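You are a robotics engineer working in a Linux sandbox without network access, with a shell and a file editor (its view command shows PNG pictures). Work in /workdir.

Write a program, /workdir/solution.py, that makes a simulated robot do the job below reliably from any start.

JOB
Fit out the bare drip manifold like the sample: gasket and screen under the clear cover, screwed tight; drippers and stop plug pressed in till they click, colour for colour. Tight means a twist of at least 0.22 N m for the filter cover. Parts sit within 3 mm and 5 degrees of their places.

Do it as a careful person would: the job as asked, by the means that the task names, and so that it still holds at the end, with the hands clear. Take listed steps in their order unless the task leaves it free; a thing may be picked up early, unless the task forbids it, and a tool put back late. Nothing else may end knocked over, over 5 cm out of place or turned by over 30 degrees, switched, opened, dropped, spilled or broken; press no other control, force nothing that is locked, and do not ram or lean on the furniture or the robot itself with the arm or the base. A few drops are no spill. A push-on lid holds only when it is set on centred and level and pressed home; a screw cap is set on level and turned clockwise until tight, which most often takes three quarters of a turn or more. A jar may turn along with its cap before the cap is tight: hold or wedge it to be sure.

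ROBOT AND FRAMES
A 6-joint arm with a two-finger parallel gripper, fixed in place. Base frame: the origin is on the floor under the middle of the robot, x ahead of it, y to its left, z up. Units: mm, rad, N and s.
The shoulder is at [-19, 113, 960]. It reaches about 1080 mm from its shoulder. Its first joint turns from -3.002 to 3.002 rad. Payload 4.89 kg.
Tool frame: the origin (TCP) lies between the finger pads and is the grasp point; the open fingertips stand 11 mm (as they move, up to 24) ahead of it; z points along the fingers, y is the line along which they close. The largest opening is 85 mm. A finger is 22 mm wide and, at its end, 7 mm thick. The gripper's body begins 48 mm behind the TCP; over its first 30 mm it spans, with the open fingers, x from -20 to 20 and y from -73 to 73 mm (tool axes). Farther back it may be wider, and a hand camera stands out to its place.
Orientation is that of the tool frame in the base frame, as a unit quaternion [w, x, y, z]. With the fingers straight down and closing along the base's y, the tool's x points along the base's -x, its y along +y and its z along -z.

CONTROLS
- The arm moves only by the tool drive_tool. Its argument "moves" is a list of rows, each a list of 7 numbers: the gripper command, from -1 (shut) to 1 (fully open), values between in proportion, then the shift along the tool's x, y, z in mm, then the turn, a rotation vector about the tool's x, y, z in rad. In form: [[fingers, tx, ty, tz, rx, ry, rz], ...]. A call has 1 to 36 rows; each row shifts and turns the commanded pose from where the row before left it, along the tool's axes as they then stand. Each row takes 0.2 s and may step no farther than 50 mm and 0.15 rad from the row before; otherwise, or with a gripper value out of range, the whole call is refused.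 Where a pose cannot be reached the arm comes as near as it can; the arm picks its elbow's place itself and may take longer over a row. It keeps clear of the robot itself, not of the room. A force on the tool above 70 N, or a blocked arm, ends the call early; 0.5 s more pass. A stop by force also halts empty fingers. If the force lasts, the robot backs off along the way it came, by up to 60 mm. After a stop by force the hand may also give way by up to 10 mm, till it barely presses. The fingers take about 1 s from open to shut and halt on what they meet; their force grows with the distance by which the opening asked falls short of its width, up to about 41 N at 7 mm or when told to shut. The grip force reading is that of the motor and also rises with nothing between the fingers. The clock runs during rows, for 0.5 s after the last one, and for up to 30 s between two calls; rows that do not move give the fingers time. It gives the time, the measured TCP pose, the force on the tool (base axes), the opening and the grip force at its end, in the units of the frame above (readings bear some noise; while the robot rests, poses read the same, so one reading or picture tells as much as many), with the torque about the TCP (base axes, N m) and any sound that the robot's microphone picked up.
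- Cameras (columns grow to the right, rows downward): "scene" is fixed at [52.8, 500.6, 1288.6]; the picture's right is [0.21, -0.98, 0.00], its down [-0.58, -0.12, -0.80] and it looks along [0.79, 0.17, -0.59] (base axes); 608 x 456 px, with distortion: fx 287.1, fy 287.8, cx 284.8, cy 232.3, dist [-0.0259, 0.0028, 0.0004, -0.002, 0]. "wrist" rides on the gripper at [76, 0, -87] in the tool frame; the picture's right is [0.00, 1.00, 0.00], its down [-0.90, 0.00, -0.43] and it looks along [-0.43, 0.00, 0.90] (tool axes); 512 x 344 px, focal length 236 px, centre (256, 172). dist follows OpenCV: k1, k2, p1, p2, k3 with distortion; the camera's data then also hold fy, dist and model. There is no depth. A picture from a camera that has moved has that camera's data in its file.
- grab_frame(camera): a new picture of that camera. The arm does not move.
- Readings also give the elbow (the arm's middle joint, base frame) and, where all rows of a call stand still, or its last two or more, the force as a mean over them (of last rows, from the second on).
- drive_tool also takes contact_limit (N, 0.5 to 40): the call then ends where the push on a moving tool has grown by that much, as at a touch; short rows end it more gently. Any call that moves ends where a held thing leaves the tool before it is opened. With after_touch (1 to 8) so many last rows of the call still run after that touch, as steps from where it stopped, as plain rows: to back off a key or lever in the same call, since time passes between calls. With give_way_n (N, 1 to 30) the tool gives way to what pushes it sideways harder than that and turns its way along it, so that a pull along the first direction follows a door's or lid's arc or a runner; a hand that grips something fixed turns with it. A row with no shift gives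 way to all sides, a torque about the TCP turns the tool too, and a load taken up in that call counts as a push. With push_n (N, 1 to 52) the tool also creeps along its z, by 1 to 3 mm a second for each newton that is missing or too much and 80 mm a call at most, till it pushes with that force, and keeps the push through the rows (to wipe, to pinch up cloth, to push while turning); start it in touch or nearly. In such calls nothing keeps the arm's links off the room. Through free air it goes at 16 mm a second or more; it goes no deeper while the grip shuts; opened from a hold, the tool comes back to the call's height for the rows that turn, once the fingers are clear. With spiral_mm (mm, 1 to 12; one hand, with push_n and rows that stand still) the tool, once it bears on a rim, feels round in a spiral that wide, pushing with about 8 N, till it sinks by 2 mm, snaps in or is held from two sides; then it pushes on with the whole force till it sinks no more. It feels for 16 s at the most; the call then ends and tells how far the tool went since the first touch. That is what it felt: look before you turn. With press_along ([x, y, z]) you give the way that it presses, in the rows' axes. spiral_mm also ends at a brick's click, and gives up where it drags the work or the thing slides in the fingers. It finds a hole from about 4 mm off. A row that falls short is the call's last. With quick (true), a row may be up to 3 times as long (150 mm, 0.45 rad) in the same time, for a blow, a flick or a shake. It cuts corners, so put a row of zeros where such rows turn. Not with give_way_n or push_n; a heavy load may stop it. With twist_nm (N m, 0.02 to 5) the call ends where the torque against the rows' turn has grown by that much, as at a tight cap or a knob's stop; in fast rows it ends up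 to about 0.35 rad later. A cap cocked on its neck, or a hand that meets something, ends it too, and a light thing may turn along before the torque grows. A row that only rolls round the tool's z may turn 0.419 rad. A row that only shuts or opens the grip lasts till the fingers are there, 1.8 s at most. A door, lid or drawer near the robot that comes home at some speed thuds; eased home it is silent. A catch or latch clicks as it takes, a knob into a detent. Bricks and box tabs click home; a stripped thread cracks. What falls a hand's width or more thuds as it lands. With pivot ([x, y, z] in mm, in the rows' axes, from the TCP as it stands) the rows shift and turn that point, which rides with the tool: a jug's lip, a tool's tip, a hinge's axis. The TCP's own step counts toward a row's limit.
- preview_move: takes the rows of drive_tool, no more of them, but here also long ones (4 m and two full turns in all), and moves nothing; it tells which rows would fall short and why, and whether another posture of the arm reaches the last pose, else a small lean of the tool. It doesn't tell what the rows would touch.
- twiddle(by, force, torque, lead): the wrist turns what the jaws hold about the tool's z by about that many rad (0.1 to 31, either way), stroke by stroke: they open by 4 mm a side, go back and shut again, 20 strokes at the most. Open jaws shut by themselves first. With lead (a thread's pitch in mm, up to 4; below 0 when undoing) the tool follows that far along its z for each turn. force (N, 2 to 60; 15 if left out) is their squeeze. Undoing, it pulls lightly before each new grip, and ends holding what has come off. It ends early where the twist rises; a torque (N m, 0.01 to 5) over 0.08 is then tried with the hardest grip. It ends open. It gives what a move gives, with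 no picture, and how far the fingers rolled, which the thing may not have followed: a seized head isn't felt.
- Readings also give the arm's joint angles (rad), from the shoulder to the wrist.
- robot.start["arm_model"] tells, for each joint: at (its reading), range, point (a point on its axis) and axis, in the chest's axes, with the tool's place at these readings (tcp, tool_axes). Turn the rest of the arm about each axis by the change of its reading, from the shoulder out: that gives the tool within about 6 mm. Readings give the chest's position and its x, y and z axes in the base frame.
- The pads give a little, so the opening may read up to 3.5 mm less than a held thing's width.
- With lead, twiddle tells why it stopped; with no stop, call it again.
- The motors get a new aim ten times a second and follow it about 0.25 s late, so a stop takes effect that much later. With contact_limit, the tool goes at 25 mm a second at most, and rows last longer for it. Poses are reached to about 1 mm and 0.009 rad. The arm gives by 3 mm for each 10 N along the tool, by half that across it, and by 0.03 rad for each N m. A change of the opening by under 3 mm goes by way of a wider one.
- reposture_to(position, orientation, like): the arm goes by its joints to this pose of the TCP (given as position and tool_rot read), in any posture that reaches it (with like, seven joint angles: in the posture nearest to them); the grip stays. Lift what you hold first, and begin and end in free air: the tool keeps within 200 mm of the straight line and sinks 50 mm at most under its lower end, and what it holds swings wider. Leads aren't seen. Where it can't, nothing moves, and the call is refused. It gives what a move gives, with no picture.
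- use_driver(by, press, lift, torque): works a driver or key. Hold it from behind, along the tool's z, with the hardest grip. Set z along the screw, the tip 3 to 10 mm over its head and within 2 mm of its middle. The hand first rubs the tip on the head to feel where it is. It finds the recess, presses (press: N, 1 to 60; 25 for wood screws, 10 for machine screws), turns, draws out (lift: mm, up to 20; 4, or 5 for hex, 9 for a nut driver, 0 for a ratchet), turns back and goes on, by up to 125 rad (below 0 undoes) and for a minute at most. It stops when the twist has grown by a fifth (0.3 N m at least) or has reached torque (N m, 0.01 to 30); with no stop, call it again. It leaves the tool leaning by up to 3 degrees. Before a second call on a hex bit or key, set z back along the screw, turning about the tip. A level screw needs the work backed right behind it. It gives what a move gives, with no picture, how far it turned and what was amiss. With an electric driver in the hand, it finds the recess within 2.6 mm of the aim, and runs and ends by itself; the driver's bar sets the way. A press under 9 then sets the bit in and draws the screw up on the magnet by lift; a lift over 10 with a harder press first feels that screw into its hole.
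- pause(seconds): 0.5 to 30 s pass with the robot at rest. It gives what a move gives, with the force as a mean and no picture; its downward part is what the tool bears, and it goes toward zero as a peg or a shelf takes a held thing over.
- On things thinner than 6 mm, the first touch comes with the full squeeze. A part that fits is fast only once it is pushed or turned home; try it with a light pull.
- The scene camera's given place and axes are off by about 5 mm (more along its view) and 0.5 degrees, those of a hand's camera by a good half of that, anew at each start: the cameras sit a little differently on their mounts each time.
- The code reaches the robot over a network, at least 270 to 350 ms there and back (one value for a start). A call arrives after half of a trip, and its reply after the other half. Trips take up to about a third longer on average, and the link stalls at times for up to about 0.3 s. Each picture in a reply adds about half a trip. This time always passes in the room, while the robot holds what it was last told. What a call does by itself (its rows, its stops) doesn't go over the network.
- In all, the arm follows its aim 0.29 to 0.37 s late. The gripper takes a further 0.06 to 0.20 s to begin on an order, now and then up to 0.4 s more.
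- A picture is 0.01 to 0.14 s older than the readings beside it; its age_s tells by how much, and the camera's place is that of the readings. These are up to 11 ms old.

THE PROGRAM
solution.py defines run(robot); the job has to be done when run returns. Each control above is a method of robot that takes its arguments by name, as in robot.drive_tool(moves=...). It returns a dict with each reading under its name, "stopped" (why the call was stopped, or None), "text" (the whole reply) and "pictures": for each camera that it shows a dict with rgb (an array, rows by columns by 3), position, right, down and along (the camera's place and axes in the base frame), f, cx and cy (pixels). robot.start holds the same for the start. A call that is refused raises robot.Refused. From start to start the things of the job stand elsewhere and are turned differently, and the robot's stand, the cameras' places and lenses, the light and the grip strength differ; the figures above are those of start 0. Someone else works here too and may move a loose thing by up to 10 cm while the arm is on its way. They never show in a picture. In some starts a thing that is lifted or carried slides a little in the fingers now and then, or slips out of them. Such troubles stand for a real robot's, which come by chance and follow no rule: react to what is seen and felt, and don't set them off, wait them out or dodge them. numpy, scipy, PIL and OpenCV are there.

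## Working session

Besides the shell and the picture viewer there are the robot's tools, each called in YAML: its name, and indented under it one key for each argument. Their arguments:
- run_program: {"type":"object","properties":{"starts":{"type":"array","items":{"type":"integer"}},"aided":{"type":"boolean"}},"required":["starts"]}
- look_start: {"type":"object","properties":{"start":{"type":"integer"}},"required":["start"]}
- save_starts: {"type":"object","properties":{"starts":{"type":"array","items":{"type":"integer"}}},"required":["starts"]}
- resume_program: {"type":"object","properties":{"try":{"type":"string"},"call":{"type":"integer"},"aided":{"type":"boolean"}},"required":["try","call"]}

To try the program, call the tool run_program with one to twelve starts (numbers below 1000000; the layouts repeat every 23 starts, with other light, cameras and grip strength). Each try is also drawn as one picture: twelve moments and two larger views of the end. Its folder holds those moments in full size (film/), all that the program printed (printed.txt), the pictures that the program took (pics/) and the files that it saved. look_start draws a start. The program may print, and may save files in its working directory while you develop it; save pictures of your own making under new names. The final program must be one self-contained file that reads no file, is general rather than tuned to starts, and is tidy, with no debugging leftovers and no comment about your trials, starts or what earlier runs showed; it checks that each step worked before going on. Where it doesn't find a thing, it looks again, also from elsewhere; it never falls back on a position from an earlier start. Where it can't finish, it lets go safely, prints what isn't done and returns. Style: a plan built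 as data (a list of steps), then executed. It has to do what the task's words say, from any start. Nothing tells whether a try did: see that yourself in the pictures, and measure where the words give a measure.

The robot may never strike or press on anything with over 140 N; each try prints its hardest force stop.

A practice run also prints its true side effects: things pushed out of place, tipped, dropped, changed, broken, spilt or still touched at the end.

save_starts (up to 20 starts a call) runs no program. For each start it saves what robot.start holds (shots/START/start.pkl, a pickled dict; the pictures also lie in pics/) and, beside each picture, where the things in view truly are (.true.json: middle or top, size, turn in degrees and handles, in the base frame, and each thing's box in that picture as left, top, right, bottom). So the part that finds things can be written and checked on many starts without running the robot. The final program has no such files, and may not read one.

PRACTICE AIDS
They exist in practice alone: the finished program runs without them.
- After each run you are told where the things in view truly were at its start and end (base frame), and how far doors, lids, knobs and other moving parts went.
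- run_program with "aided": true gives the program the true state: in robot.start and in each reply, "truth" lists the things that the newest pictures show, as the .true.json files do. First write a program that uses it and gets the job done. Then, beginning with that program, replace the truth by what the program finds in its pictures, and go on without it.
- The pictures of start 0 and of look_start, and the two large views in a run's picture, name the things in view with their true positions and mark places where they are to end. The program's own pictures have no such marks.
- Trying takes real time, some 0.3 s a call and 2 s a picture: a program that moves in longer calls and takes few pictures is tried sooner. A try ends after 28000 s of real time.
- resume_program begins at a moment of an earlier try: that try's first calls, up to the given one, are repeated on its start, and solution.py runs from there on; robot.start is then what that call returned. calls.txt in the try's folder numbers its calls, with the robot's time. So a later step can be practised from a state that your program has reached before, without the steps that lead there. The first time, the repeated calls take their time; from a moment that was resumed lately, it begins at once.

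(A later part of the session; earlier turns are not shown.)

View /workdir/v/a.png

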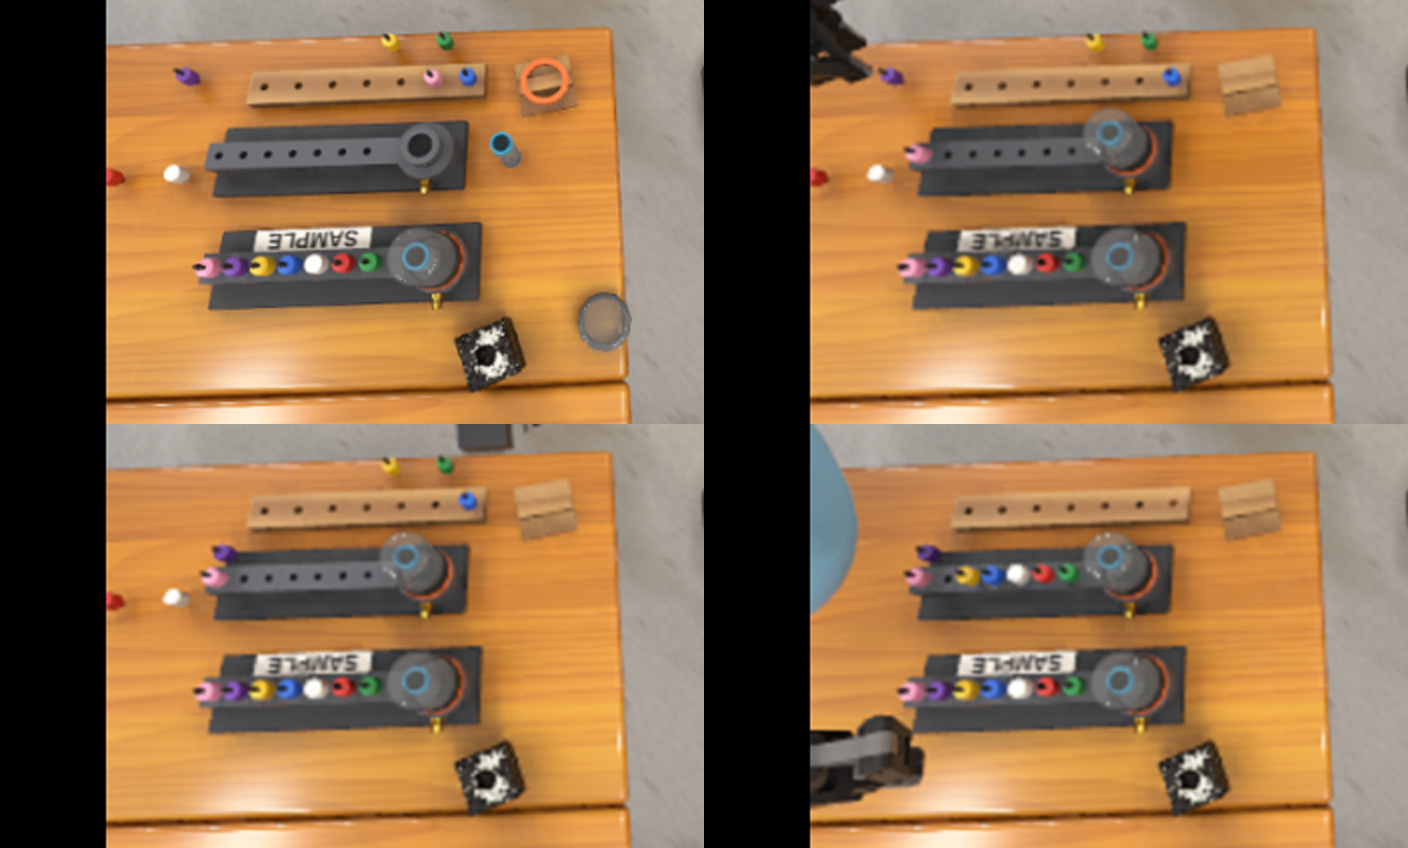

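```bash
cd /workdir && cp -r src src_v4 && cp solution.py src_v4/solution_final_032.txt && sed -n 128,490p solution.py
```

```text
# ---------------------------------------------------------------- pictures

class View:
    """A picture and its camera. mount is the shift and the turn that correct the camera's given place."""

    def __init__(self, picture, mount=None, opening=None):
        self.rgb = np.asarray(picture["rgb"], np.float32)
        self.size = np.array(self.rgb.shape[1::-1])
        left, _, right = np.linalg.svd(np.array([picture[k] for k in ("right", "down", "along")]).T)
        self.given_axes, self.given_place = left @ right, np.array(picture["position"], float)
        self.focal = np.array([picture["f"], picture.get("fy", picture["f"])])
        self.centre = np.array([picture["cx"], picture["cy"]]) - 0.5
        self.distortion = picture.get("dist")
        self.hidden = np.zeros(self.rgb.shape[:2], bool) if opening is None else self.finger_mask(opening)
        self.correct(np.zeros(6) if mount is None else mount)
        self.grain = cache(lambda: edge_grain(self.rgb))

    def correct(self, mount):
        self.place = self.given_place + self.given_axes @ mount[:3]
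        self.axes = self.given_axes @ turned(mount[3:])

    def finger_mask(self, opening):
        mask = np.zeros(self.rgb.shape[:2], np.uint8)
        gap, top = 0.95 * opening - 8, np.interp(opening, [16, 51, 85], [176, 180, 192])
        for side in (-1, 1):
            outline = [(gap, top), (gap + 42, top), (gap + 95, 245), (gap + 190, 285), (260, 300), (260, 400),
                       (0, 400), (0, 318), (gap + 22, 318), (gap + 22, 275), (gap, 250)]
            cv2.fillPoly(mask, [np.int32([(self.centre[0] + side * u, v) for u, v in outline])], 1)
        return mask.astype(bool)

    def hide(self, points):
        """Leaves out the part of the picture that a solid with these corners fills."""
        mask = np.zeros(self.rgb.shape[:2], np.uint8)
        cv2.fillConvexPoly(mask, cv2.convexHull(np.int32(np.clip(self.project(points), -2000, 2000))), 1)
        self.hidden |= ndimage.binary_dilation(mask, iterations=4)

    def project(self, points):
        local = (points - self.place) @ self.axes
        xy = local[..., :2] / np.maximum(local[..., 2:], 1e-3)
        if self.distortion is not None:
            r2 = np.minimum((xy ** 2).sum(-1, keepdims=True), 4.0)
            xy = xy * (1 + self.distortion[0] * r2 + self.distortion[1] * r2 ** 2)
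        return xy * self.focal + self.centre

    def on_plane(self, pixels, z):
        xy = (pixels - self.centre) / self.focal
        rays = np.concatenate([xy, np.ones_like(xy[..., :1])], -1) @ self.axes.T
        return self.place + rays * (z - self.place[2]) / rays[..., 2:]

    def shows(self, pixels, margin=2):
        inside = ((pixels >= margin) & (pixels < self.size - 1 - margin)).all(-1)
        index = np.where(inside[..., None], pixels, 0).astype(int)
        return inside & ~self.hidden[index[..., 1], index[..., 0]]

    def sample(self, pixels, image=None):
        image = self.rgb if image is None else image
        grid = np.clip(pixels, -10, 5000).astype(np.float32).reshape(-1, 2)
        count = len(grid)
        grid = np.resize(grid, (count // 256 + 1, 256, 2))
        values = cv2.remap(image, grid, None, cv2.INTER_LINEAR, borderMode=cv2.BORDER_REPLICATE)
        return values.reshape(-1, *image.shape[2:])[:count].reshape(*pixels.shape[:-1], *image.shape[2:])

    def colours(self, points):
        """The colours that the picture has at these places, and whether it shows them."""
        pixels = self.project(points)
        return self.sample(pixels), self.shows(pixels)


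def edge_grain(rgb):
    """The direction of the edge at each pixel as the cosine and sine of twice its normal's angle; 0 where plain."""
    smooth = cv2.GaussianBlur(np.sqrt(rgb + 8), (0, 0), 0.7)
    gx, gy = (cv2.Sobel(smooth, -1, *order, scale=1 / 8) for order in ((1, 0), (0, 1)))
    energy = (gx * gx + gy * gy).sum(-1) + 0.3 ** 2
    return np.stack([(gx * gx - gy * gy).sum(-1) / energy, 2 * (gx * gy).sum(-1) / energy], -1)


def level_grid(centre, half, step, z):
    """A square of points at height z."""
    ticks = np.arange(-half, half + step / 2, step)
    x, y = np.meshgrid(centre[0] + ticks, centre[1] + ticks)
    return np.stack([x, y, np.full_like(x, z)], -1)


def hue_saturation_value(rgb):
    hsv = cv2.cvtColor(np.asarray(rgb, np.float32).reshape(-1, 1, 3), cv2.COLOR_RGB2HSV)
    return np.moveaxis(hsv.reshape(np.shape(rgb)), -1, 0)


def is_wood(rgb):
    hue, saturation, value = hue_saturation_value(rgb)
    return (hue > 14) & (hue < 46) & (saturation > 0.42) & (value > 70)


def peaks(score, spacing, count):
    """Indices of the highest local maxima, the best first."""
    found = np.argwhere((score == ndimage.maximum_filter(score, spacing)) & (score > 0))
    return [tuple(i) for i in found[np.argsort(-score[tuple(found.T)])[:count]]]


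def likely_spots(view, hand):
    """Dark patches on wood within reach, as the fixed camera shows them; those near the hand come first."""
    grid = level_grid((0, 0), 1200, 8, USUAL_TABLE + 15)
    rgb, shown = view.colours(grid)
    wood = is_wood(rgb) & shown
    dark = shown & ~wood & (rgb.max(-1) < 0.55 * np.median(rgb[wood].max(-1) if wood.any() else 200))
    share = lambda mask, mm: ndimage.gaussian_filter(mask.astype(float), mm / 8)
    score = np.minimum(share(dark, 60), 0.4) * share(wood, 130) / (share(shown, 130) + 0.1)
    score *= np.abs(flat_distance(grid, SHOULDER) - 750) < 200
    score *= np.exp(-wrap(np.arctan2(grid[..., 1], grid[..., 0]) - bearing(hand)) ** 2 / 2)
    return [grid[i] for i in peaks(score, 31, 3)]


# ---------------------------------------------------------------- outlines and their fit to pictures

def segment(a, b, count):
    """Points along a line, and its tangents there."""
    a, b = np.array(a, float), np.array(b, float)
    return a + (np.arange(count)[:, None] + 0.5) / count * (b - a), np.tile(unit(b - a), (count, 1))


def joined(curves):
    return tuple(np.vstack(arrays) for arrays in zip(*curves))


def behind(points, eye, drums):
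    """Which points are hidden from eye by drums (radius, bottom, top) that stand round the frame's z."""
    rays, hidden = eye - points, np.zeros(len(points), bool)
    nearest = -(points[:, :2] * rays[:, :2]).sum(1) / ((rays[:, :2] ** 2).sum(1) + 1e-9)
    for radius, bottom, top in drums:
        ends = (np.array([[bottom + 0.3], [top - 0.3]]) - points[:, 2]) / (rays[:, 2] + 1e-9)
        first, last = np.sort(np.clip(ends, 0, 1), axis=0)
        passing = points + np.clip(nearest, first, last)[:, None] * rays
        hidden |= (last > first) & (np.hypot(passing[:, 0], passing[:, 1]) < radius - 0.3)
    return hidden


def edges_near(view, points, tangents, reach):
    """The picture's edges within reach pixels of an outline: their pixels, normals and whether there is one."""
    pixels = view.project(points)
    along = view.project(points + 0.1 * tangents) - pixels
    along /= np.linalg.norm(along, axis=1, keepdims=True) + 1e-9
    normals = along[:, ::-1] * [1, -1]
    steps = np.arange(-reach - 1.5, reach + 1.6, 0.25)
    profile = np.mean([view.sample(pixels[:, None] + steps[:, None] * normals[:, None] + k * along[:, None])
                       for k in (-0.7, 0, 0.7)], axis=0)
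    slope = np.linalg.norm(ndimage.gaussian_filter1d(profile, 2, axis=1, order=1), axis=2) * 4
    clear = slope > 2.0 + 0.025 * profile.mean(2)
    crest = clear & (slope >= np.roll(slope, 1, 1)) & (slope > np.roll(slope, -1, 1)) & (np.abs(steps) <= reach)
    best = (crest * np.sqrt(slope) * np.exp(-(steps / reach) ** 2)).argmax(1)
    before, top, after = (slope[np.arange(len(best)), best + k] for k in (-1, 0, 1))
    offset = steps[best] + 0.125 * (after - before) / np.maximum(2 * top - before - after, 1e-6)
    return pixels + offset[:, None] * normals, normals, crest.any(1) & view.shows(pixels)


def seen_outline(view, outline, origin, axes):
    """What the view can show of a thing's outline, in the thing's own frame."""
    points, tangents = outline((view.place - origin) @ axes)
    shown = view.shows(view.project(origin + points @ axes.T))
    return points[shown], tangents[shown]


def fit_outline(views, outline, pose, start, stiffness, reaches=(3.5, 2.0, 1.5)):
    """Varies x till the outline at pose(x) lies on the pictures' edges; also gives the share of it that does.

    stiffness holds each number of x to its start, in pixels for each of its units.
    """
    x = start = np.array(start, float)
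    stiffness = np.asarray(stiffness, float)
    for reach in reaches:
        (origin, axes), matches, total = pose(x), [], 0
        for view in views:
            points, tangents = seen_outline(view, outline, origin, axes)
            if len(points):
                pixels, normals, found = edges_near(view, origin + points @ axes.T, tangents @ axes.T, reach)
                matches.append((view, points[found], pixels[found], normals[found]))
                total += len(points)
        if not matches:
            return x, 0.0

        def misses(y):
            origin, axes = pose(y)
            return np.concatenate([((view.project(origin + points @ axes.T) - pixels) * normals).sum(1)
                                   for view, points, pixels, normals in matches])

        x = least_squares(lambda y: np.r_[misses(y), (y - start) * stiffness], x, loss="cauchy",
                          f_scale=0.25 * reach, x_scale="jac", max_nfev=12).x
    return x, (np.abs(misses(x)) < 0.8).sum() / max(total, 20)


def edge_agreement(views, outline, origin, axes, shifts):
    """For each shift, how well the pictures' edges run along the outline; 1 at best."""
    score, count = np.zeros(len(shifts)), 0
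    for view in views:
        points, tangents = seen_outline(view, outline, origin, axes)
        points, tangents = origin + points @ axes.T, tangents @ axes.T
        along = view.project(points + 0.1 * tangents) - view.project(points)
        angle = 2 * np.arctan2(along[:, 1], along[:, 0]) + np.pi
        pixels = view.project(points + shifts[:, None])
        grain = view.sample(pixels, view.grain())
        score += ((grain[..., 0] * np.cos(angle) + grain[..., 1] * np.sin(angle)) * view.shows(pixels)).sum(1)
        count += len(points)
    return score / max(count, 20)


def ring_score(views, grid, radii):
    """For each point of a level grid, how well edges run round it at these radii in all views; 1 at best."""
    step = grid[0, 1, 0] - grid[0, 0, 0]
    total, count = 0.0, 0.0
    for view in views:
        rgb, shown = view.colours(grid)
        shown = ndimage.binary_erosion(shown, iterations=2)
        total, count = total + edge_grain(rgb) * shown[..., None], count + shown
    total /= np.maximum(count, min(len(views), 2))[..., None]
    ring = level_grid((0, 0), step * np.ceil(max(radii) / step + 2), step, 0.0)
    weight = sum(np.exp(-((np.hypot(ring[..., 0], ring[..., 1]) - radius) / step) ** 2) for radius in radii)
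    angle = 2 * np.arctan2(ring[..., 1], ring[..., 0])
    return sum(cv2.filter2D(total[..., k], -1, weight * wave(angle) / weight.sum())
               for k, wave in enumerate((np.cos, np.sin)))


# ---------------------------------------------------------------- the manifolds in pictures

def manifold_outline(eye, fitted=()):
    """The edges of a manifold that show from eye, in its frame; fitted lists the shapes on it and their feet."""
    (near, far), wide, bar = BASE_SPAN, BASE_HALF_WIDTH, BAR_HALF_WIDTH
    curves = [circle([along, 0, DECK], PORT_RADIUS, 14) for along in PORTS]
    curves += [circle([0, 0, z], r) for r, z in ((BORE_RADIUS, NECK_TOP), (NECK_RADIUS, NECK_TOP), (HOUSING_RADIUS, DECK))]
    curves += [segment([35, v, DECK], [BAR_END, v, DECK], 22) for v in (-bar, bar)]
    curves += [segment([BAR_END, -bar, DECK], [BAR_END, bar, DECK], 8)]
    for v in (-wide, wide):
        z = BASE_TOP * ((eye[1] - v) * v < 0)
        curves.append(segment([near, v, z], [far, v, z], 30))
    for u in (near, far):
        z = BASE_TOP * ((eye[0] - u) * u < 0)
        curves.append(segment([u, -wide, z], [u, wide, z], 12))
    for shape, foot in fitted:
        points, tangents = shape.outline(eye - foot)
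        curves.append((points + foot, tangents))
    points, tangents = joined(curves)
    hidden = behind(points, eye, [(HOUSING_RADIUS, 0, DECK), (NECK_RADIUS, 0, NECK_TOP)])
    for shape, foot in fitted:
        hidden |= behind(points - foot, eye - foot, shape.drums + shape.blurred)
    for z in (14.0, 23.0, DECK - 1):
        u, v, _ = (points + (eye - points) * (z - points[:, 2:]) / (eye[2] - points[:, 2:])).T
        hidden |= (np.abs(v) < bar + 1) & (u > 0) & (u < far + 1) & (points[:, 2] < z)
    return points[~hidden], tangents[~hidden]


def fit_manifold(views, frame, fitted=(), pivot=90.0, yaw_stiffness=3.0):
    """The manifold's place near the given one, and the share of its outline that the pictures bear out."""
    def placed(x):
        return Frame(at_height(x[:2], frame.origin[2]) - pivot * heading(x[2]), x[2])

    x, share = fit_outline(views, partial(manifold_outline, fitted=fitted), lambda x: placed(x).pose,
                           [*frame.at(pivot)[:2], frame.yaw], [0.05, 0.05, yaw_stiffness])
    return placed(x), share


def off_by_whole_ports(views, frame, fitted, leeway):
    """Whether the pictures bear the manifold out better further along its row: all ports look alike."""
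    def agreement(along):
        return edge_agreement(views, partial(manifold_outline, fitted=fitted), frame.at(along), frame.pose[1], NO_SHIFT)[0]

    return any(agreement(side * along) > agreement(0.0) + leeway for along in PORTS[1:5] - PORTS[0] for side in (-1, 1))


def dark_bars(view, table):
    """The middles of long dark things that lie on wood."""
    grid = level_grid(view.on_plane(view.centre, table), 700, 5, table + 15)
    rgb, shown = view.colours(grid)
    wood = is_wood(rgb) & shown
    if wood.mean() < 0.005:
        return []
    dark = shown & ~is_wood(rgb) & (rgb.max(-1) < 0.65 * np.median(rgb[wood].max(-1)))
    patch = level_grid((0, 0), 170, 5, 0.0)
    score = 0.0
    for yaw in np.radians(np.arange(0, 180, 12)):
        u, v, _ = np.abs(np.moveaxis(Frame(np.zeros(3), yaw).local(patch), -1, 0))
        inside, around = (u < 120) & (v < 30), (u < 155) & (v < 62) & ((u > 132) | (v > 42))
        share = lambda mask, area: (cv2.filter2D(np.float32(mask), -1, area / area.sum()) /
                                    np.maximum(cv2.filter2D(np.float32(shown), -1, area / area.sum()), 0.7))
        score = np.maximum(score, share(dark, inside) ** 2 * np.minimum(share(wood, around), 0.6))
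    return [grid[i] for i in peaks(score - 0.12, 41, 2)]


def holes(view, around, z):
    """The middles of port-sized dark spots at height z."""
    grid = level_grid(around, 230, 0.8, z)
    rgb, shown = view.colours(grid)
    light = cv2.GaussianBlur(np.log(rgb.mean(-1) + 12), (0, 0), 1.6)
    rim = np.round(circle(np.zeros(3), 7.5, 12)[0][:, :2]).astype(int)
    depth = np.min([np.roll(light, step, (0, 1)) for step in rim], axis=0) - light
    return np.reshape([grid[i] for i in peaks((depth - 0.15) * shown, 11, 60)], (-1, 3))


def rows_of_seven(points, slack):
    """Yields the indices of seven points that are lined up like ports, in both directions."""
    if len(points) < len(PORTS):
        return
    tree, length = cKDTree(points[:, :2]), PORTS[-1] - PORTS[0]
    for first, last in np.argwhere(np.abs(flat_distance(points[:, None], points) - length) < slack * length):
        off, index = tree.query(np.linspace(points[first, :2], points[last, :2], len(PORTS)))
        if off.max() < 2.5:
            yield index


def frame_of_row(points, table):
    yaw = bearing(points[-1] - points[0])
    return Frame(at_height(points.mean(0) - PORTS.mean() * heading(yaw), table), yaw)


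def right_way_round(views, frame):
    """How much darker it is round the filter than beyond the last port."""
    def dark_share(along):
        dark = []
        for view in views:
            rgb, shown = view.colours(frame.at(*np.meshgrid(along, np.linspace(-28, 28, 9)), BASE_TOP))
            dark += list((~is_wood(rgb) & (rgb.max(-1) < 150))[shown])
        return np.mean(dark) if len(dark) > 10 else 0.5

    return dark_share(np.linspace(-28, 30, 9)) - dark_share(np.linspace(228, 285, 9))


def find_bare_manifold(view, around, table):
    """The manifold with seven empty ports; their spacing in the picture tells its height."""
    points, fits = holes(view, around, table + DECK), []
    for index in rows_of_seven(points, 0.12):
        row = points[index]
        row = view.place + (row - view.place) * (PORTS[-1] - PORTS[0]) / flat_distance(row[0], row[-1])
        fits.append(fit_manifold([view], frame_of_row(row, row[0, 2] - DECK)))
    frame, share = max(fits, key=lambda fit: fit[1] + right_way_round([view], fit[0]), default=(None, 0.0))
    return frame if share > 0.5 else None


def calibrate(views, frame):
    """The camera's true mount and the manifold's true place, from several views of it."""
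    found = [(view, find_bare_manifold(view, frame.at(100), frame.origin[2])) for view in views]
    found = [(view, own) for view, own in found if own and flat_distance(own.origin, frame.origin) < 22]
    if len(found) < 4:
        raise Setback("too few views show the bare manifold")
    marks = ([0, 0, 0, PORTS[0], PORTS[-1], 200, 200], [-30, 0, 30, 0, 0, -30, 30], [11, 49, 11, 34, 34, 11, 11])
    seen = [(view, view.project(own.at(*marks))) for view, own in found]
    stiffness = [0.05] * 3 + [25] * 3 + [0.001] * 4

    def placed(x):
        for view, _ in seen:
            view.correct(x[:6])
        return Frame(x[6:9], x[9])

    def misses(x):
        points = placed(x).at(*marks)
        return np.concatenate([(view.project(points) - pixels).ravel() for view, pixels in seen])

    start = np.r_[np.zeros(6), frame.origin, frame.yaw]
    x = least_squares(lambda x: np.r_[misses(x), (x - start) * stiffness], start, loss="soft_l1", x_scale="jac").x
    x, share = fit_outline([view for view, _ in seen], manifold_outline, lambda x: placed(x).pose, x, stiffness)
    if share < 0.5:
        raise Setback("the views of the manifold do not agree")
    return x[:6], Frame(x[6:9], x[9])


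# ---------------------------------------------------------------- the parts
```

```bash
cd /workdir && sed -n 490,826p solution.py
```

```text
# ---------------------------------------------------------------- the parts

@dataclass(frozen=True)
class Shape:
    """A round part. Heights count from its foot; drums are (radius, bottom, top), rims (radius, height)."""
    drums: tuple
    rims: tuple = ()
    blurred: tuple = ()  # drums that hide what is behind them but have no sharp outline
    clear: tuple = ()  # drums that can be seen through
    coloured: int = 1  # so many of the first drums have the part's colour
    tilts: tuple = ()  # at which it comes to rest when it topples

    solids = property(lambda self: self.drums + self.blurred + self.clear)
    radius = property(lambda self: self.drums[0][0])
    height = property(lambda self: max(top for _, _, top in self.solids))
    face = property(lambda self: self.drums[0][2])  # the height of the face that shows its colour
    middle = property(lambda self: np.mean(self.drums[0][1:]))  # and the height of that drum's middle

    def outline(self, eye):
        """The edges that show from eye, in the part's frame."""
        curves, off_axis = [], max(np.hypot(*eye[:2]), 1e-6)
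        for radius, bottom, top in self.drums:
            for z, open_to_view in ((bottom, eye[2] < bottom), (top, eye[2] > top)):
                points, tangents = circle([0, 0, z], radius, int(16 + radius))
                facing = open_to_view | (points[:, :2] @ eye[:2] > radius ** 2)
                curves.append((points[facing], tangents[facing]))
            if off_axis > radius + 0.2 * abs(eye[2]):
                for side in (-1, 1):
                    foot = radius * heading(bearing(eye) + side * np.arccos(radius / off_axis))
                    curves.append(segment(foot + bottom * UP, foot + top * UP, int(1 + (top - bottom) / 4)))
        curves += [circle([0, 0, z], radius, int(16 + radius)) for radius, z in self.rims if (eye[2] > z) == (z > 0)]
        points, tangents = joined(curves)
        hidden = behind(points, eye, self.drums + self.blurred)
        return points[~hidden], tangents[~hidden]

    def skin(self, eye, drums):
        """Points on these of its drums that face eye, in the part's frame."""
        points = [np.zeros((0, 3))]
        for radius, bottom, top in drums:
            for z in np.linspace(bottom + 1.5, top - 1.5, 3):
                side = circle(z * UP, radius, 16)[0]
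                points.append(side[dot(side * [1, 1, 0], unit(eye - side)) > 0.5 * radius])
            points += [circle(z * UP, radius - 1.5, 12)[0] for z, out in ((bottom, -1), (top, 1))
                       if out * unit(eye - z * UP)[2] > 0.4]
        points = np.vstack(points)
        return points[~behind(points, eye, self.drums)]

    def surface(self, foot):
        return np.vstack([circle(foot + z * UP, radius, 16)[0] for radius, *ends in self.solids for z in ends])


@dataclass(frozen=True)
class Kind:
    """What the eye and the hand have to know of a part. Its foot's heights count from the table."""
    shape: Shape
    face_edges: tuple  # radii
    face_middle: float  # the radius at which its colour is read
    stands: tuple  # heights of its foot when it is loose
    entry: float  # the height of its foot when it meets the manifold
    landing: float  # the height of its foot when the hand can let go
    seat: float  # the height of its foot when it is home
    fingertips: float  # how far over its foot the fingers end
    waist: float  # how far from its foot it is gripped when it has toppled
    width: float  # the opening that reads when it is held
    opening: float  # the opening that goes round it
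    sure_score: float = 0.72  # a sighting of it toppled is taken for true if it scores more

    def foot_in_hand(self, pitch):
        """Where its foot is in the tool frame when it is held upright with the tool at this pitch."""
        lowest_corner = np.array([-11.0 * np.sign(pitch), 0.0, fingertip(self.width)])
        aside = np.sign(pitch) * (11 * np.cos(pitch) - min(10 * abs(np.tan(pitch)), 3.0))
        return lowest_corner + np.array([-aside, 0.0, -self.fingertips]) @ tool_axes(0.0, pitch)

    def toppled_foot_in_hand(self, pitch, tilt, foot_height):
        """The same for a part that has toppled by tilt, with its foot that high over the table."""
        overlap = min(foot_height + self.waist * np.cos(tilt) - 1.5, 12.0)
        waist = (fingertip(self.width) - (overlap - 11 * abs(np.sin(pitch))) / np.cos(pitch)) * UP
        return waist - self.waist * tool_axes(0.0, pitch + tilt)[2]


GASKET = Kind(Shape(((25.5, 0, 4),), rims=((18.75, 4),)), (18.75, 25.5), 22.0,
              stands=(12, 0), entry=NECK_TOP, landing=37.0, seat=34.0, fingertips=-2.0, waist=2.0, width=50.9, opening=66.0)
SCREEN = Kind(Shape(((10.5, 0, 58),), rims=((7.85, 58), (7.85, 0))), (7.85, 10.5), 9.2,
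              stands=(0,), entry=NECK_TOP, landing=34.0, seat=34.0, fingertips=38.0, waist=36.0, width=20.0, opening=38.0)
COVER = Kind(Shape(((24.3, 0, 14),), rims=((18.5, 14),), clear=((22.0, 14, 60),)), (18.5, 24.3), 21.5,
             stands=(0,), entry=NECK_TOP, landing=43.0, seat=38.0, fingertips=33.0, waist=36.0, width=43.6, opening=64.0,
             sure_score=0.6)
PRESS_IN = Kind(Shape(((7.7, 10, 24),), blurred=((3.0, 24, 36), (3.0, 0, 10))), (7.7,), 5.3,
                stands=(0, 4), entry=DECK, landing=24.0, seat=24.0, fingertips=12.5, waist=17.0, width=15.5, opening=28.0)

WHOLE_SCREEN = Shape(((10.5, 50, 58), (10.5, 0, 8), (10.2, 8, 50)), SCREEN.shape.rims, coloured=2, tilts=(QUARTER,))
WHOLE_COVER = Shape(((24.3, 0, 14), (22.0, 14, 60)), ((18.5, 0),), tilts=(QUARTER, np.pi))
WHOLE_DRIPPER = Shape(((7.7, 10, 24), (2.9, 0, 10), (2.4, 24, 36)), coloured=2, tilts=(QUARTER,))
WHOLE_PLUG = Shape(WHOLE_DRIPPER.drums[:2], coloured=2, tilts=(QUARTER, np.pi))


def shade(rgb):
    """A colour as a point: its hue and saturation in the unit disc, and a little of its brightness."""
    hue, saturation, value = hue_saturation_value(rgb)
    return np.stack([saturation * np.cos(np.radians(hue)), saturation * np.sin(np.radians(hue)), value / 600], -1)


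ORANGE, LIGHT_BLUE, DARK_GREY = shade([225, 115, 65]), shade([95, 150, 162]), shade([98, 100, 106])


@dataclass(eq=False)
class Part:
    name: str
    kind: Kind
    along: float  # where it belongs on the manifold
    shade: np.ndarray
    whole: Shape  # as it shows when it has toppled
    foot: np.ndarray = None  # where it stands, while it is loose and that is known
    yaw: float = 0.0
    tilt: float = 0.0  # a quarter turn when it lies, half a turn when it stands on its head
    last_seen: np.ndarray = None
    set_downs: int = 0  # since it last left the hand by chance
    fitted: bool = False

    axes = property(lambda self: tipped(self.yaw, self.tilt))
    seat = property(lambda self: np.array([self.along, 0.0, self.kind.seat]))
    points = property(lambda self: self.foot + self.whole.surface(np.zeros(3)) @ self.axes.T)

    def toppled_rests(self, table):
        """The ways in which it can rest when it has toppled: yaw, tilt and the height of its foot."""
        return [(yaw, tilt, table + self.rest_height(tilt)) for tilt in self.whole.tilts
                for yaw in np.radians(np.arange(0, 360, 15 if tilt == QUARTER else 360))]

    def rest_height(self, tilt):
        """How high its foot is over the table when it rests on it at this tilt."""
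        return -(self.whole.surface(np.zeros(3)) @ tipped(0.0, tilt)[2]).min()


def ring_colour(views, centre, radius):
    """The colour that the views mostly show round a level circle."""
    points, colours = circle(centre, radius, 16)[0], []
    for view in views:
        rgb, shown = view.colours(points)
        if shown.mean() > 0.6:
            colours.append(np.median(rgb[shown], axis=0))
    return np.median(colours, axis=0) if colours else np.zeros(3)


def shade_at(views, kind, foot):
    return shade(ring_colour(views, foot + kind.shape.face * UP, kind.face_middle))


def ring_candidates(views, around, half, z, radii, count):
    grid = level_grid(around, half, 1.2, z)
    return np.reshape([grid[i] for i in peaks(ring_score(views, grid, radii) - 0.2, 9, count)], (-1, 3))


def fit_upright(views, kind, foot, rise_stiffness=0.05):
    """The foot of an upright part near the given place, and the share of its outline that the pictures bear out."""
    return fit_outline(views, kind.shape.outline, lambda x: (x, UPRIGHT), foot, [0.05, 0.05, rise_stiffness])


def colour_agreement(view, part, foot, axes, shifts):
    """For each shift, how much of the part's face, and of a short part's side, shows the part's colour; 1 at best."""
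    shape, eye = part.kind.shape, (view.place - foot) @ axes
    radius, bottom, top = shape.drums[0]
    points = [circle(top * UP, max(radius - 1.2, part.kind.face_middle), 16)[0]] if eye[2] > top else []
    for z in (bottom + 1, top - 1) if top - bottom < 20 else (top - 1,):
        side = circle(z * UP, radius, 32)[0]
        points.append(side[side[:, :2] @ unit(eye[:2]) > 0.55 * radius])
    rgb, shown = view.colours(foot + np.vstack(points) @ axes.T + shifts[:, None])
    return (np.exp(-((shade(rgb) - part.shade) ** 2).sum(-1) / 0.3 ** 2) * shown).mean(1)


def fit_near(view, part, foot, shifts):
    """The foot of an upright part that lies off the given place by about one of the shifts, and the share borne out."""
    outline = part.kind.shape.outline
    score = edge_agreement([view], outline, foot, UPRIGHT, shifts) - 0.005 * np.linalg.norm(shifts, axis=1)
    score += (part.kind is not COVER) * colour_agreement(view, part, foot, UPRIGHT, shifts)
    return fit_outline([view], outline, lambda x: (x, UPRIGHT), foot + shifts[score.argmax()], [0.3, 0.3, 20], (2.0, 1.5))


def roundness(views, kind, foot):
    """How well edges run round the face of an upright part at this place; 1 at best."""
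    score = ring_score(views, level_grid(foot, 36, 1.2, foot[2] + kind.shape.face), kind.face_edges)
    return score[29:32, 29:32].max()


def standing_parts(views, kind, around, half, table):
    """Yields the foot of all that stands like a loose part of this kind, and how sure that is."""
    levels = [np.mean(kind.stands)] if np.ptp(kind.stands) < 5 else kind.stands
    faces = [ring_candidates(views, around, half, table + level + kind.shape.face, kind.face_edges,
                             36 if kind is PRESS_IN else 6) for level in levels]
    for face in np.vstack(faces):
        foot, share = fit_upright(views, kind, face - kind.shape.face * UP)
        stand = min(kind.stands, key=lambda height: abs(table + height - foot[2]))
        if share > 0.45 and abs(table + stand - foot[2]) < 3.5:
            foot, share = fit_upright(views, kind, at_height(foot, table + stand), rise_stiffness=20)
            sureness = (share + roundness(views, kind, foot)) / 2
            if sureness > 0.55:
                yield foot, sureness


# ---------------------------------------------------------------- parts that may have toppled

def likeness(rgb, part):
    return np.exp(-((shade(rgb) - part.shade) ** 2).sum(-1) / 0.3 ** 2)


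def colour_patches(views, part, grid):
    """The places on a level grid at which all views tend to show the toppled part's colour, and not the table's."""
    scores = [np.zeros(grid.shape[:2])]
    for tilt in part.whole.tilts:
        height = part.rest_height(tilt) + np.cos(tilt) * part.whole.middle + 4
        total, count = -1.0, 0.45
        for rgb, shown in (view.colours(grid + height * UP) for view in views):
            off = shade(rgb) - shade(cv2.medianBlur(np.uint8(rgb), 41))
            total += np.log(likeness(rgb, part) * np.minimum(np.linalg.norm(off, axis=-1) / 0.15, 1) + 0.1) * shown
            count += shown
        scores.append(ndimage.gaussian_filter(np.exp(total / count), part.whole.radius / 5))
    return [grid[i] for i in peaks(np.max(scores, axis=0) - 0.17, 13, 40)]


def colouring(views, part, foot, axes, shifts):
    """For each shift, how well the views show the part's colour where it has it at this pose, and there alone."""
    shape, sums = part.whole, np.zeros((2, 2, len(shifts)))
    for view in views:
        for total, drums in zip(sums, (shape.drums[:shape.coloured], shape.drums[shape.coloured:])):
            points = shape.skin((view.place - foot) @ axes, drums)
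            if len(points):
                rgb, shown = view.colours(foot + points @ axes.T + shifts[:, None])
                total += (likeness(rgb, part) * shown).sum(1), shown.sum(1)
    own, other = sums[:, 0] / (sums[:, 1] + 5)
    return own - 0.5 * other


@dataclass
class Sighting:
    foot: np.ndarray
    yaw: float
    tilt: float
    score: float  # about 1 at best


def resting_pose(views, part, near, rests):
    """The pose that the views bear out best, with the part near a place on one of the rests (yaw, tilt, foot's height)."""
    shape = part.whole
    shifts = level_grid((0, 0), 10, 1.0, 0.0).reshape(-1, 3) * max(shape.radius / 12, 1)

    def pose(x, tilt, z):
        axes = tipped(x[2], tilt)
        return at_height(x[:2] - shape.middle * axes[:2, 2], z), axes

    def scores(foot, axes, shifts):
        return edge_agreement(views, shape.outline, foot, axes, shifts) + 0.5 * colouring(views, part, foot, axes, shifts)

    guesses, sightings = [], []
    for yaw, tilt, z in rests:
        score = scores(*pose(np.r_[near[:2], yaw], tilt, z), shifts)
        guesses.append((score.max(), np.r_[(near + shifts[score.argmax()])[:2], yaw], tilt, z))
    for _, x, tilt, z in sorted(guesses, key=lambda guess: -guess[0])[:6]:
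        x, _ = fit_outline(views, shape.outline, partial(pose, tilt=tilt, z=z), x, [0.1, 0.1, 2], (2.5, 1.5))
        foot, axes = pose(x, tilt, z)
        sightings.append(Sighting(foot, x[2], tilt, scores(foot, axes, NO_SHIFT)[0]))
    return max(sightings, key=lambda sighting: sighting.score)


# ---------------------------------------------------------------- room for the hand

def clutter_heights(views, grid):
    """Where the table is, and how high things may stand on it: as high as no view shows its wood through them."""
    def counts(z):
        looks = [view.colours(grid + z * UP) for view in views]
        return sum(is_wood(rgb) & shown for rgb, shown in looks), sum(shown for _, shown in looks)

    wood, shown = counts(0)
    sure = ndimage.binary_opening((wood >= 2) & (wood > 0.6 * shown), iterations=2)
    table, heights = np.zeros(wood.shape, np.uint8), np.zeros(wood.shape)
    if sure.any():
        cv2.fillConvexPoly(table, cv2.convexHull(np.int32(np.argwhere(sure)[:, ::-1])), 1)
    table = (table > 0) & (shown > 0)
    covered = ndimage.binary_opening(table & (wood == 0), iterations=4)
    covered = ndimage.distance_transform_edt(~covered) < 9
    for z in range(10, 100, 10):
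        wood, shown = counts(z)
        heights[ndimage.binary_opening(covered & (shown > 0) & (wood == 0), iterations=2)] = z + 5
    return table, heights


def holder_outline(_eye):
    """The edges of the top of the drippers' holder, in its frame."""
    long, wide, top = HOLDER
    return joined([segment([-long, v, top], [long, v, top], 30) for v in (-wide, wide)]
                  + [segment([u, -wide, top], [u, wide, top], 10) for u in (-long, long)]
                  + [circle([along, 0, top], PORT_RADIUS, 6) for along in HOLDER_HOLES])


def find_holder(views, hole):
    """Where the holder stands, given the point of the table under one of its holes."""
    guesses = []
    for yaw in np.radians(np.arange(0, 180, 0.5)):
        shifts = np.outer(HOLDER_HOLES, heading(yaw))
        score = edge_agreement(views, holder_outline, *Frame(hole, yaw).pose, shifts)
        guesses.append((score.max(), Frame(hole + shifts[score.argmax()], yaw)))
    return max(guesses, key=lambda guess: guess[0])[1]


def block_heights(grid, frame, size):
    return size[2] * (np.abs(frame.local(grid)[..., :2]) < size[:2]).all(-1)


def assembly_heights(grid, frame, shapes):
    """The heights of a manifold and of the shapes that stand at the given feet in its frame."""
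    local = frame.local(grid)
    u, v = local[..., 0], local[..., 1]
    layers = [BASE_TOP * ((u > BASE_SPAN[0]) & (u < BASE_SPAN[1]) & (np.abs(v) < BASE_HALF_WIDTH)),
              DECK * ((u > 0) & (u < BAR_END) & (np.abs(v) < BAR_HALF_WIDTH)),
              DECK * (np.hypot(u, v) < HOUSING_RADIUS), NECK_TOP * (np.hypot(u, v) < NECK_RADIUS),
              INLET_TOP * ((np.abs(u) < 6) & (v > 0) & (v < INLET_END))]
    for shape, foot in shapes:
        spread = flat_distance(local, foot)
        layers += [(foot[2] + top) * (spread < radius) for radius, _, top in shape.solids]
    return np.max(layers, axis=0)


class Relief:
    """Heights on a level grid, and how near points come to them."""

    def __init__(self, grid, heights):
        self.corner, self.step = grid[0, 0], grid[0, 1, 0] - grid[0, 0, 0]
        distance = lambda mask: np.minimum(cv2.distanceTransform(np.uint8(mask), cv2.DIST_L2, 5), 100)
        self.gaps = self.step * np.stack([distance(heights <= z) - distance(heights > z) for z in range(0, 112, 2)])

    def crowding(self, points):
        """Next to 0 where the points stay clear, 1 where one touches, more the deeper it goes."""
        x, y, z = np.moveaxis((points - self.corner) / [self.step, self.step, 2], -1, 0)
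        gap = ndimage.map_coordinates(self.gaps, [np.floor(z), y, x], order=1, mode="nearest").min(-1) - 1
        return np.exp(-np.maximum(gap, 0) / 4) - np.minimum(gap, 0) / 3


# ---------------------------------------------------------------- the arm
```

```bash
cd /workdir && wc -l src/t_*.py && cat src/t_log.py src/t_topple.py src/t_scen4.py && ls dev && ls runs | sed 's/_start.*//' | sort | uniq -c | tr '\n' ' '; nproc; df -h . | tail -1
```

```text
   19 src/t_collect.py
   75 src/t_log.py
   85 src/t_scen.py
   86 src/t_scen2.py
   26 src/t_scen3.py
  100 src/t_scen4.py
   40 src/t_topple.py
  431 total


_run = run


def run(robot):
    import pickle, traceback, time
    np.set_printoptions(suppress=True, linewidth=200, precision=2)
    log, G = [], globals()

    class R:
        def __getattr__(s, k):
            v = getattr(robot, k)
            if k in ('start', 'Refused'): return v
            def f(**a):
                r = v(**a)
                log.append(('call', k, a, r))
                st = r.get('stopped')
                if k != 'grab_frame' and (st or r.get('heard') or k == 'twiddle' or 'push_n' in a or 'out of reach' in r['text']):
                    print('    #%d' % sum(e[0] == 'call' for e in log), k, {x: y for x, y in a.items() if x not in ('moves', 'press_along')}, r['position'], r.get('mean force', r['force']), r['gripper_width'], r.get('heard', ''), r.get('fingers rolled', ''), (st or '')[:75], 'REACH ' + r['text'][r['text'].index('out of reach'):][:200] if 'out of reach' in r['text'] else '')
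                return r
            return f
    state = {'in': []}
    def wrap_method(name):
        inner = getattr(Fitter, name)
        def outer(self, *a, **k):
            state['f'] = self
            log.append(('enter', name, [getattr(x, 'name', str(x)[:40]) for x in a], {})); state.setdefault('in', []).append(name)
            try: return inner(self, *a, **k)
            finally:
                state['in'].pop()
                log.append(('leave', name, dict(mount=self.mount, bare=self.bare and (self.bare.origin, self.bare.yaw), sample=self.sample and (self.sample.origin, self.sample.yaw), hold=self.hold and (self.hold.part.name, self.hold.pitch, self.hold.foot.copy()), parts=[(p.name, p.foot, p.fitted, p.shade) for p in self.parts])))
        setattr(Fitter, name, outer)
    for name in [n for n in vars(Fitter) if n in ('find_manifold', 'calibrate_camera', 'survey', 'read_sample', 'find_parts', 'pick', 'insert', 'take_aim', 'lifts_off', 'screw_tight', 'draw_back', 'seated', 'find_the_rest', 'press_home', 'map_obstacle', 'sightings', 'identify_parts', 'inspect', 'look_at_manifold', 'take_stock', 'set_down', 'search', 'examine', 'let_go')]: wrap_method(name)
    for step in SURVEY: step.action = getattr(Fitter, step.action.__name__)
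    si = Fitter.sightings
    def sightings2(self, part, spot, *a):
        R = si(self, part, spot, *a)
        print('    sightings', part.name, np.round(spot), a[:2], ' | '.join('%s y%.0f t%.0f s%.2f' % (np.round(r.foot, 1), np.degrees(r.yaw), np.degrees(r.tilt), r.score) for r in R[:4]))
        return R
    Fitter.sightings = sightings2
    def succeeds2(title, action, *arguments):
        def traced(*a):
            try: action(*a)
            except Setback: raise
            except Exception: print('BUG', traceback.format_exc()); raise
        return su(title, traced, *arguments)
    su = setback_of; G['setback_of'] = succeeds2
    fu, fm, fn = fit_upright, fit_manifold, fit_near
    def fit_near2(view, part, foot, *a, **k):
        x, s = fn(view, part, foot, *a, **k)
        print('    %s part d(tool)' % state['in'][-1], (x - foot) @ state['f'].arm.axes, 'share %.2f' % s, 'mis %.2f' % state['f'].mismatch(part, [view], x), 'w', state['f'].arm.width, 'pitch %.0f' % np.degrees(yaw_and_pitch(state['f'].arm.axes)[1]))
        return x, s
    def fit_upright2(views, kind, foot, *a, **k):
        x, s = fu(views, kind, foot, *a, **k)
        if state['in'] and state['in'][-1] == 'seated':
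            p = min([p for p in state['f'].parts if p.kind is kind], key=lambda p: flat_distance(state['f'].bare.at(*p.seat), foot))
            print('    seated', p.name.split()[0], x - foot, 'share %.2f' % s, 'mis %.2f' % state['f'].mismatch(p, views, x))
        return x, s
    def fit_manifold2(views, frame, *a, **k):
        x, s = fm(views, frame, *a, **k)
        if state['in'] and state['in'][-1] in ('take_aim', 'look_at_manifold'):
            al = state['f'].hold.part.along if state['f'].hold else 0
            print('    %s manifold d(tool)' % state['in'][-1], (x.at(al) - frame.at(al)) @ state['f'].arm.axes, 'dyaw %.2f share %.2f' % (np.degrees(x.yaw - frame.yaw), s))
        return x, s
    G['fit_upright'], G['fit_manifold'], G['fit_near'] = fit_upright2, fit_manifold2, fit_near2
    out = open('trace.txt', 'w'); import builtins
    def tee(*a, **k):
        builtins.print(*a, file=out, flush=True)
        if not str(a[0]).startswith(('  ', 'done')): builtins.print(*a)
    G['print'] = tee
    try: _run(R())
    except Exception: print(traceback.format_exc())
    print('t', state['f'].arm.state['t'], 'pics', sum(e[1] == 'grab_frame' for e in log), 'cpu', round(time.process_time()))
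    pickle.dump(log, open('log.pkl', 'wb'))


def topple(f, part, times):
    """dev: lays a standing part down, and turns it further onto its head"""
    for k in range(times):
        old_fit, old_turn = Fitter.hold_for_fitting, Fitter.hold_for_turning
        if k == 0:
            axes, _ = f.best_axes(part, part.foot, LOWEST_PITCH, f.reliefs(part.foot, part))
            hold = Hold(part, LOWEST_PITCH, part.kind.foot_in_hand(LOWEST_PITCH), -QUARTER)
            if part.kind is not PRESS_IN: hold.foot = hold.foot - 0 * UP
            Fitter.hold_for_fitting = lambda s, p: (axes, hold)
        try: f.pick(part)
        finally: Fitter.hold_for_fitting = old_fit
        f.set_down()
        yaw = yaw_and_pitch(f.arm.axes)[0]
        part.yaw, part.tilt, part.foot = yaw + np.pi, QUARTER, at_height(part.last_seen, f.table + part.rest_height(QUARTER))
        print('  laid', part.name, part.foot, np.degrees(part.yaw))
        shots(f, part)


def shots(f, part):
    mid = part.foot + part.kind.waist * part.axes[:, 2]
    for turn in (-1.9, 0.0, 1.9): f.look(mid, 200, bearing(mid) + turn, 0.5)
    f.look_round(mid + [40, -30, 0], 290)


def trial(f, part):
    topple(f, part, 1)
    for k in range(3):
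        if part.tilt:
            f.pick(part); tilt = f.hold.set_down_at; f.picture(); f.set_down()
            yaw = yaw_and_pitch(f.arm.axes)[0]
            part.yaw, part.tilt, part.foot = yaw + np.pi * (tilt < 0), abs(tilt), at_height(part.last_seen, f.table + part.rest_height(tilt))
            print('  set', part.name, part.foot, np.degrees([part.yaw, part.tilt]))
            shots(f, part)


def assembly(parts):
    order = [parts[-1], parts[1], parts[2], parts[4], parts[5], parts[7]]
    return [Step('trial ' + p.name, lambda f, p: succeeds('trial', trial, f, p) or f.recover(), (p,), attempts=1) for p in order]


def forced(name, value, action, *arguments):
    old = getattr(Fitter, name); setattr(Fitter, name, value)
    try: action(*arguments)
    finally: setattr(Fitter, name, old)


def lay(f, part):
    axes, _ = f.best_axes(part, part.foot, LOWEST_PITCH, f.reliefs(part.foot, part))
    hold = Hold(part, LOWEST_PITCH, part.kind.foot_in_hand(LOWEST_PITCH), -QUARTER)
    forced('hold_for_fitting', lambda s, p: (axes, hold), f.pick, part)
    f.set_down()


def invert(f, part):
    lay(f, part); f.search(part)
    hold = Hold(part, LOWEST_PITCH - QUARTER, part.kind.toppled_foot_in_hand(LOWEST_PITCH, -QUARTER, part.foot[2] - f.table), -np.pi)
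    forced('hold_for_turning', lambda s, p: (tool_axes(part.yaw + np.pi, LOWEST_PITCH), hold), f.pick, part)
    f.set_down()


def on_table(f, part):
    f.pick(part); f.hold.set_down_at = 0.0; f.set_down()


def against_holder(f, part):
    lay(f, part); f.search(part)
    T = None
    for _ in range(1):
        f.look(f.bare.at(120, -80, 10), 300)
        T = [t for t in f.robot.grab_frame(camera='wrist')['truth'] if t['name'] == 'dripper holder'][0]
    H = Frame(at_height(np.array(T['centre'], float), f.table), np.radians(T['yaw']))
    if H.local(f.bare.at(100))[1] < 0: H = Frame(H.origin, H.yaw + np.pi)
    others = [p.foot for p in f.parts if p.foot is not None and p is not part]
    u = max(np.arange(-90, 91, 5), key=lambda u: min([flat_distance(H.at(u, -27), o) for o in others] or [0]))
    height = part.foot[2] - f.table; best = None
    for side in (-1, 1):
        for aside in (-5, 5):
            foot = np.array([aside, -side * part.whole.height / 2, fingertip(part.whole.height) + 1.5 - height])
            a0 = tool_axes(part.yaw + side * QUARTER, 0.0)
            for flip in (0, np.pi):
                a1 = tool_axes(H.yaw + QUARTER + flip, 0.0)
                if (aside * a1[:, 0]) @ heading(H.yaw + QUARTER) > 0:
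                    place = H.at(u, -27.0, height) - a1 @ (foot * [1, 0, 1])
                    cost = strain(place, a1, f.table) + strain(part.foot - a0 @ foot, a0, f.table)
                    if best is None or cost < best[0]: best = cost, a0, Hold(part, QUARTER, foot, QUARTER, side * QUARTER), place, a1
    forced('hold_for_turning', lambda s, p: best[1:3], f.pick, part)
    forced('free_pose', lambda s: best[3:], f.set_down); part.set_downs = 0


def half_in(f, part):
    f.pick(part)
    arm, kind = f.arm, part.kind
    axes = f.bring_over_seat(part); f.take_aim(0.0)
    over = lambda h: f.bare.at(part.along, 0, h) - axes @ f.hold.foot
    f.lower(over(kind.entry + 10), axes); f.take_aim(0.1); arm.settle(over(kind.entry + 2.5), axes, tolerance=0.4)
    arm.move(over(kind.entry - 3.5), axes, pace=1.5, contact_limit=4)
    f.let_go()


def drop(f, part):
    f.pick(part); f.hold.set_down_at = 0.0
    place, axes = f.free_pose(); f.travel(place, axes); f.lower(place + 35 * UP, axes); f.let_go()


def misplace(along, left, turn):
    def act(f, part):
        f.pick(part)
        f.bare = Frame(f.bare.at(100 + along, left) - 100 * heading(f.bare.yaw + turn), f.bare.yaw + turn)
    return act



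_assembly, _search, _vain = assembly, Fitter.search, {}


def hidden_search(f, part):
    if _vain.get(part, 0) > 0:
        _vain[part] -= 1
        raise Lost(f"the {part.name} is nowhere to be seen (TRICK)")
    _search(f, part)


Fitter.search = hidden_search


def hide(f, part):
    drop(f, part); _vain[part] = 4


def assembly(parts):
    tricks = dict(zip(parts, (None, drop, None, None, hide, None, half_in, None, None, lay)))
    plan = []
    for step in _assembly(parts):
        if step.title.startswith('fit') and tricks[step.arguments[0]]:
            trick = tricks[step.arguments[0]]
            plan.append(Step('trick', lambda f, p, trick=trick: (print('  TRICK', trick.__name__), setback_of('trick', trick, f, p) and f.draw_back()), step.arguments, attempts=1))
        plan.append(step)
    return plan
aim.pkl
aimres.pkl
base.py
cal.pkl
calls.py
cand.pkl
cover.py
ed.py
ends.py
held.pkl
inhand.py
judge.py
lib.py
meas.py
meas2.py
meas3.py
meas4.py
mkaim.py
mkheld.py
mktop.py
mont.py
moves.py
names.py
o0.txt
o1.txt
shifts.py
show.py
sight.pkl
slides.py
slides2.py
slips.py
t1.py
t10.py
t11.py
t12.py
t13.py
t14.py
t15.py
t16.py
t17.py
t18.py
t19.py
t2.py
t20.py
t21.py
t22.py
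t23.py
t24.py
t25.py
t26.py
t27.py
t28.py
t29.py
t3.py
t30.py
t31.py
t32.py
t33.py
t34.py
t35.py
t4.py
t5.py
t6.py
t7.py
t8.py
t9.py
t_scene.py
top.pkl
x17.npy
      1 003       1 004       1 005       1 006       1 007       1 008       1 009       1 010       1 011       1 012       3 013      12 014      11 015       1 016       1 017       8 018       1 019      12 020      12 021       3 022      12 023       6 024       6 025       6 026       6 027       6 028      12 029       1 030       4 031      12 032 2
/dev/vda        252G  9.1G   73G  12% /
```

```bash
cd /workdir && grep -l "left the hand" runs/*/printed.txt | while read f; do echo "$f: $(grep -h 'left the hand' $f | sed 's/.*: the //' | tr '\n' ';')"; done; cat dev/slips.py | head -30
```

```text
runs/022_start67/printed.txt: stop plug has left the hand;dripper of port 5 has left the hand;dripper of port 2 has left the hand;
runs/023_start85/printed.txt: stop plug has left the hand;
runs/024_start68/printed.txt: cover has left the hand;
runs/024_start81/printed.txt: dripper of port 6 has left the hand;
runs/024_start82/printed.txt: stop plug has left the hand;
runs/025_start68/printed.txt: dripper of port 7 has left the hand;
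runs/026_start104/printed.txt: dripper of port 7 has left the hand;
runs/026_start105/printed.txt: dripper of port 7 has left the hand;dripper of port 1 has left the hand;
runs/026_start109/printed.txt: dripper of port 6 has left the hand;
runs/026_start114/printed.txt: dripper of port 6 has left the hand;dripper of port 6 has left the hand;stop plug has left the hand;
runs/027_start103/printed.txt: dripper of port 1 has left the hand;dripper of port 1 has left the hand;
runs/027_start106/printed.txt: cover has left the hand;
runs/027_start112/printed.txt: cover has left the hand;
runs/029_start149/printed.txt: dripper of port 6 has left the hand;
runs/031_start144/printed.txt: dripper of port 1 has left the hand;
runs/032_start157/printed.txt: dripper of port 6 has left the hand;
import sys,pickle,glob,numpy as np
exec(open('/workdir/src/p0_base.py').read())
np.set_printoptions(suppress=True,precision=0,linewidth=200)
holds=0; secs=0
for run in sorted(glob.glob('/workdir/runs/0[23]*')):
    if run.split('/')[-1]<'021': continue
    try: L=pickle.load(open(run+'/log.pkl','rb'))
    except Exception: continue
    n=0; prev=None; stack=[]; t0=None; S=None; C=[e for e in L if e[0]=='call']
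    for e in L:
        if e[0]=='enter': stack.append(e[1]); 
        if e[0]=='enter' and e[1]=='pick': name=e[2][0]
        if e[0]=='leave': stack.pop(); S=e[2]
        if e[0]!='call': continue
        n+=1; r=e[3]
        if 'position' not in r: continue
        shut='moves' in e[2] and e[2]['moves'][0][0]==-1
        if shut and t0 is None and r['gripper_width']>12: t0=r['t']; holds+=1; p0=np.array(r['position'])
        if t0 is not None and r['t']>t0 and shut and r['gripper_width']<prev['gripper_width']-6:
            B=Frame(*S['bare']); A=Rotation.from_quat(np.roll(r['tool_rot'],-1)).as_matrix()
            heard=' '.join(str(c[3].get('heard','')) for c in C[n-1:n+2]).strip()
            went=''
            for c in C[n:n+60]:
                pass
            T0=[t for t in prev.get('truth') or [] if t['name'].split()[-1] in('plug','dripper','screen','cover')]
            if T0:
                tp=min(T0,key=lambda t:np.linalg.norm(np.array(t['centre'])-np.array(prev['position'])+[0,0,20]))
                old=[np.array(t['centre']) for c in C[:n-1] for t in c[3].get('truth') or [] if t['name']==tp['name'] and t['centre'][2]<790][::-1][:3000]
                old=np.array(old)
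                for c in C[n+2:n+40]:
```

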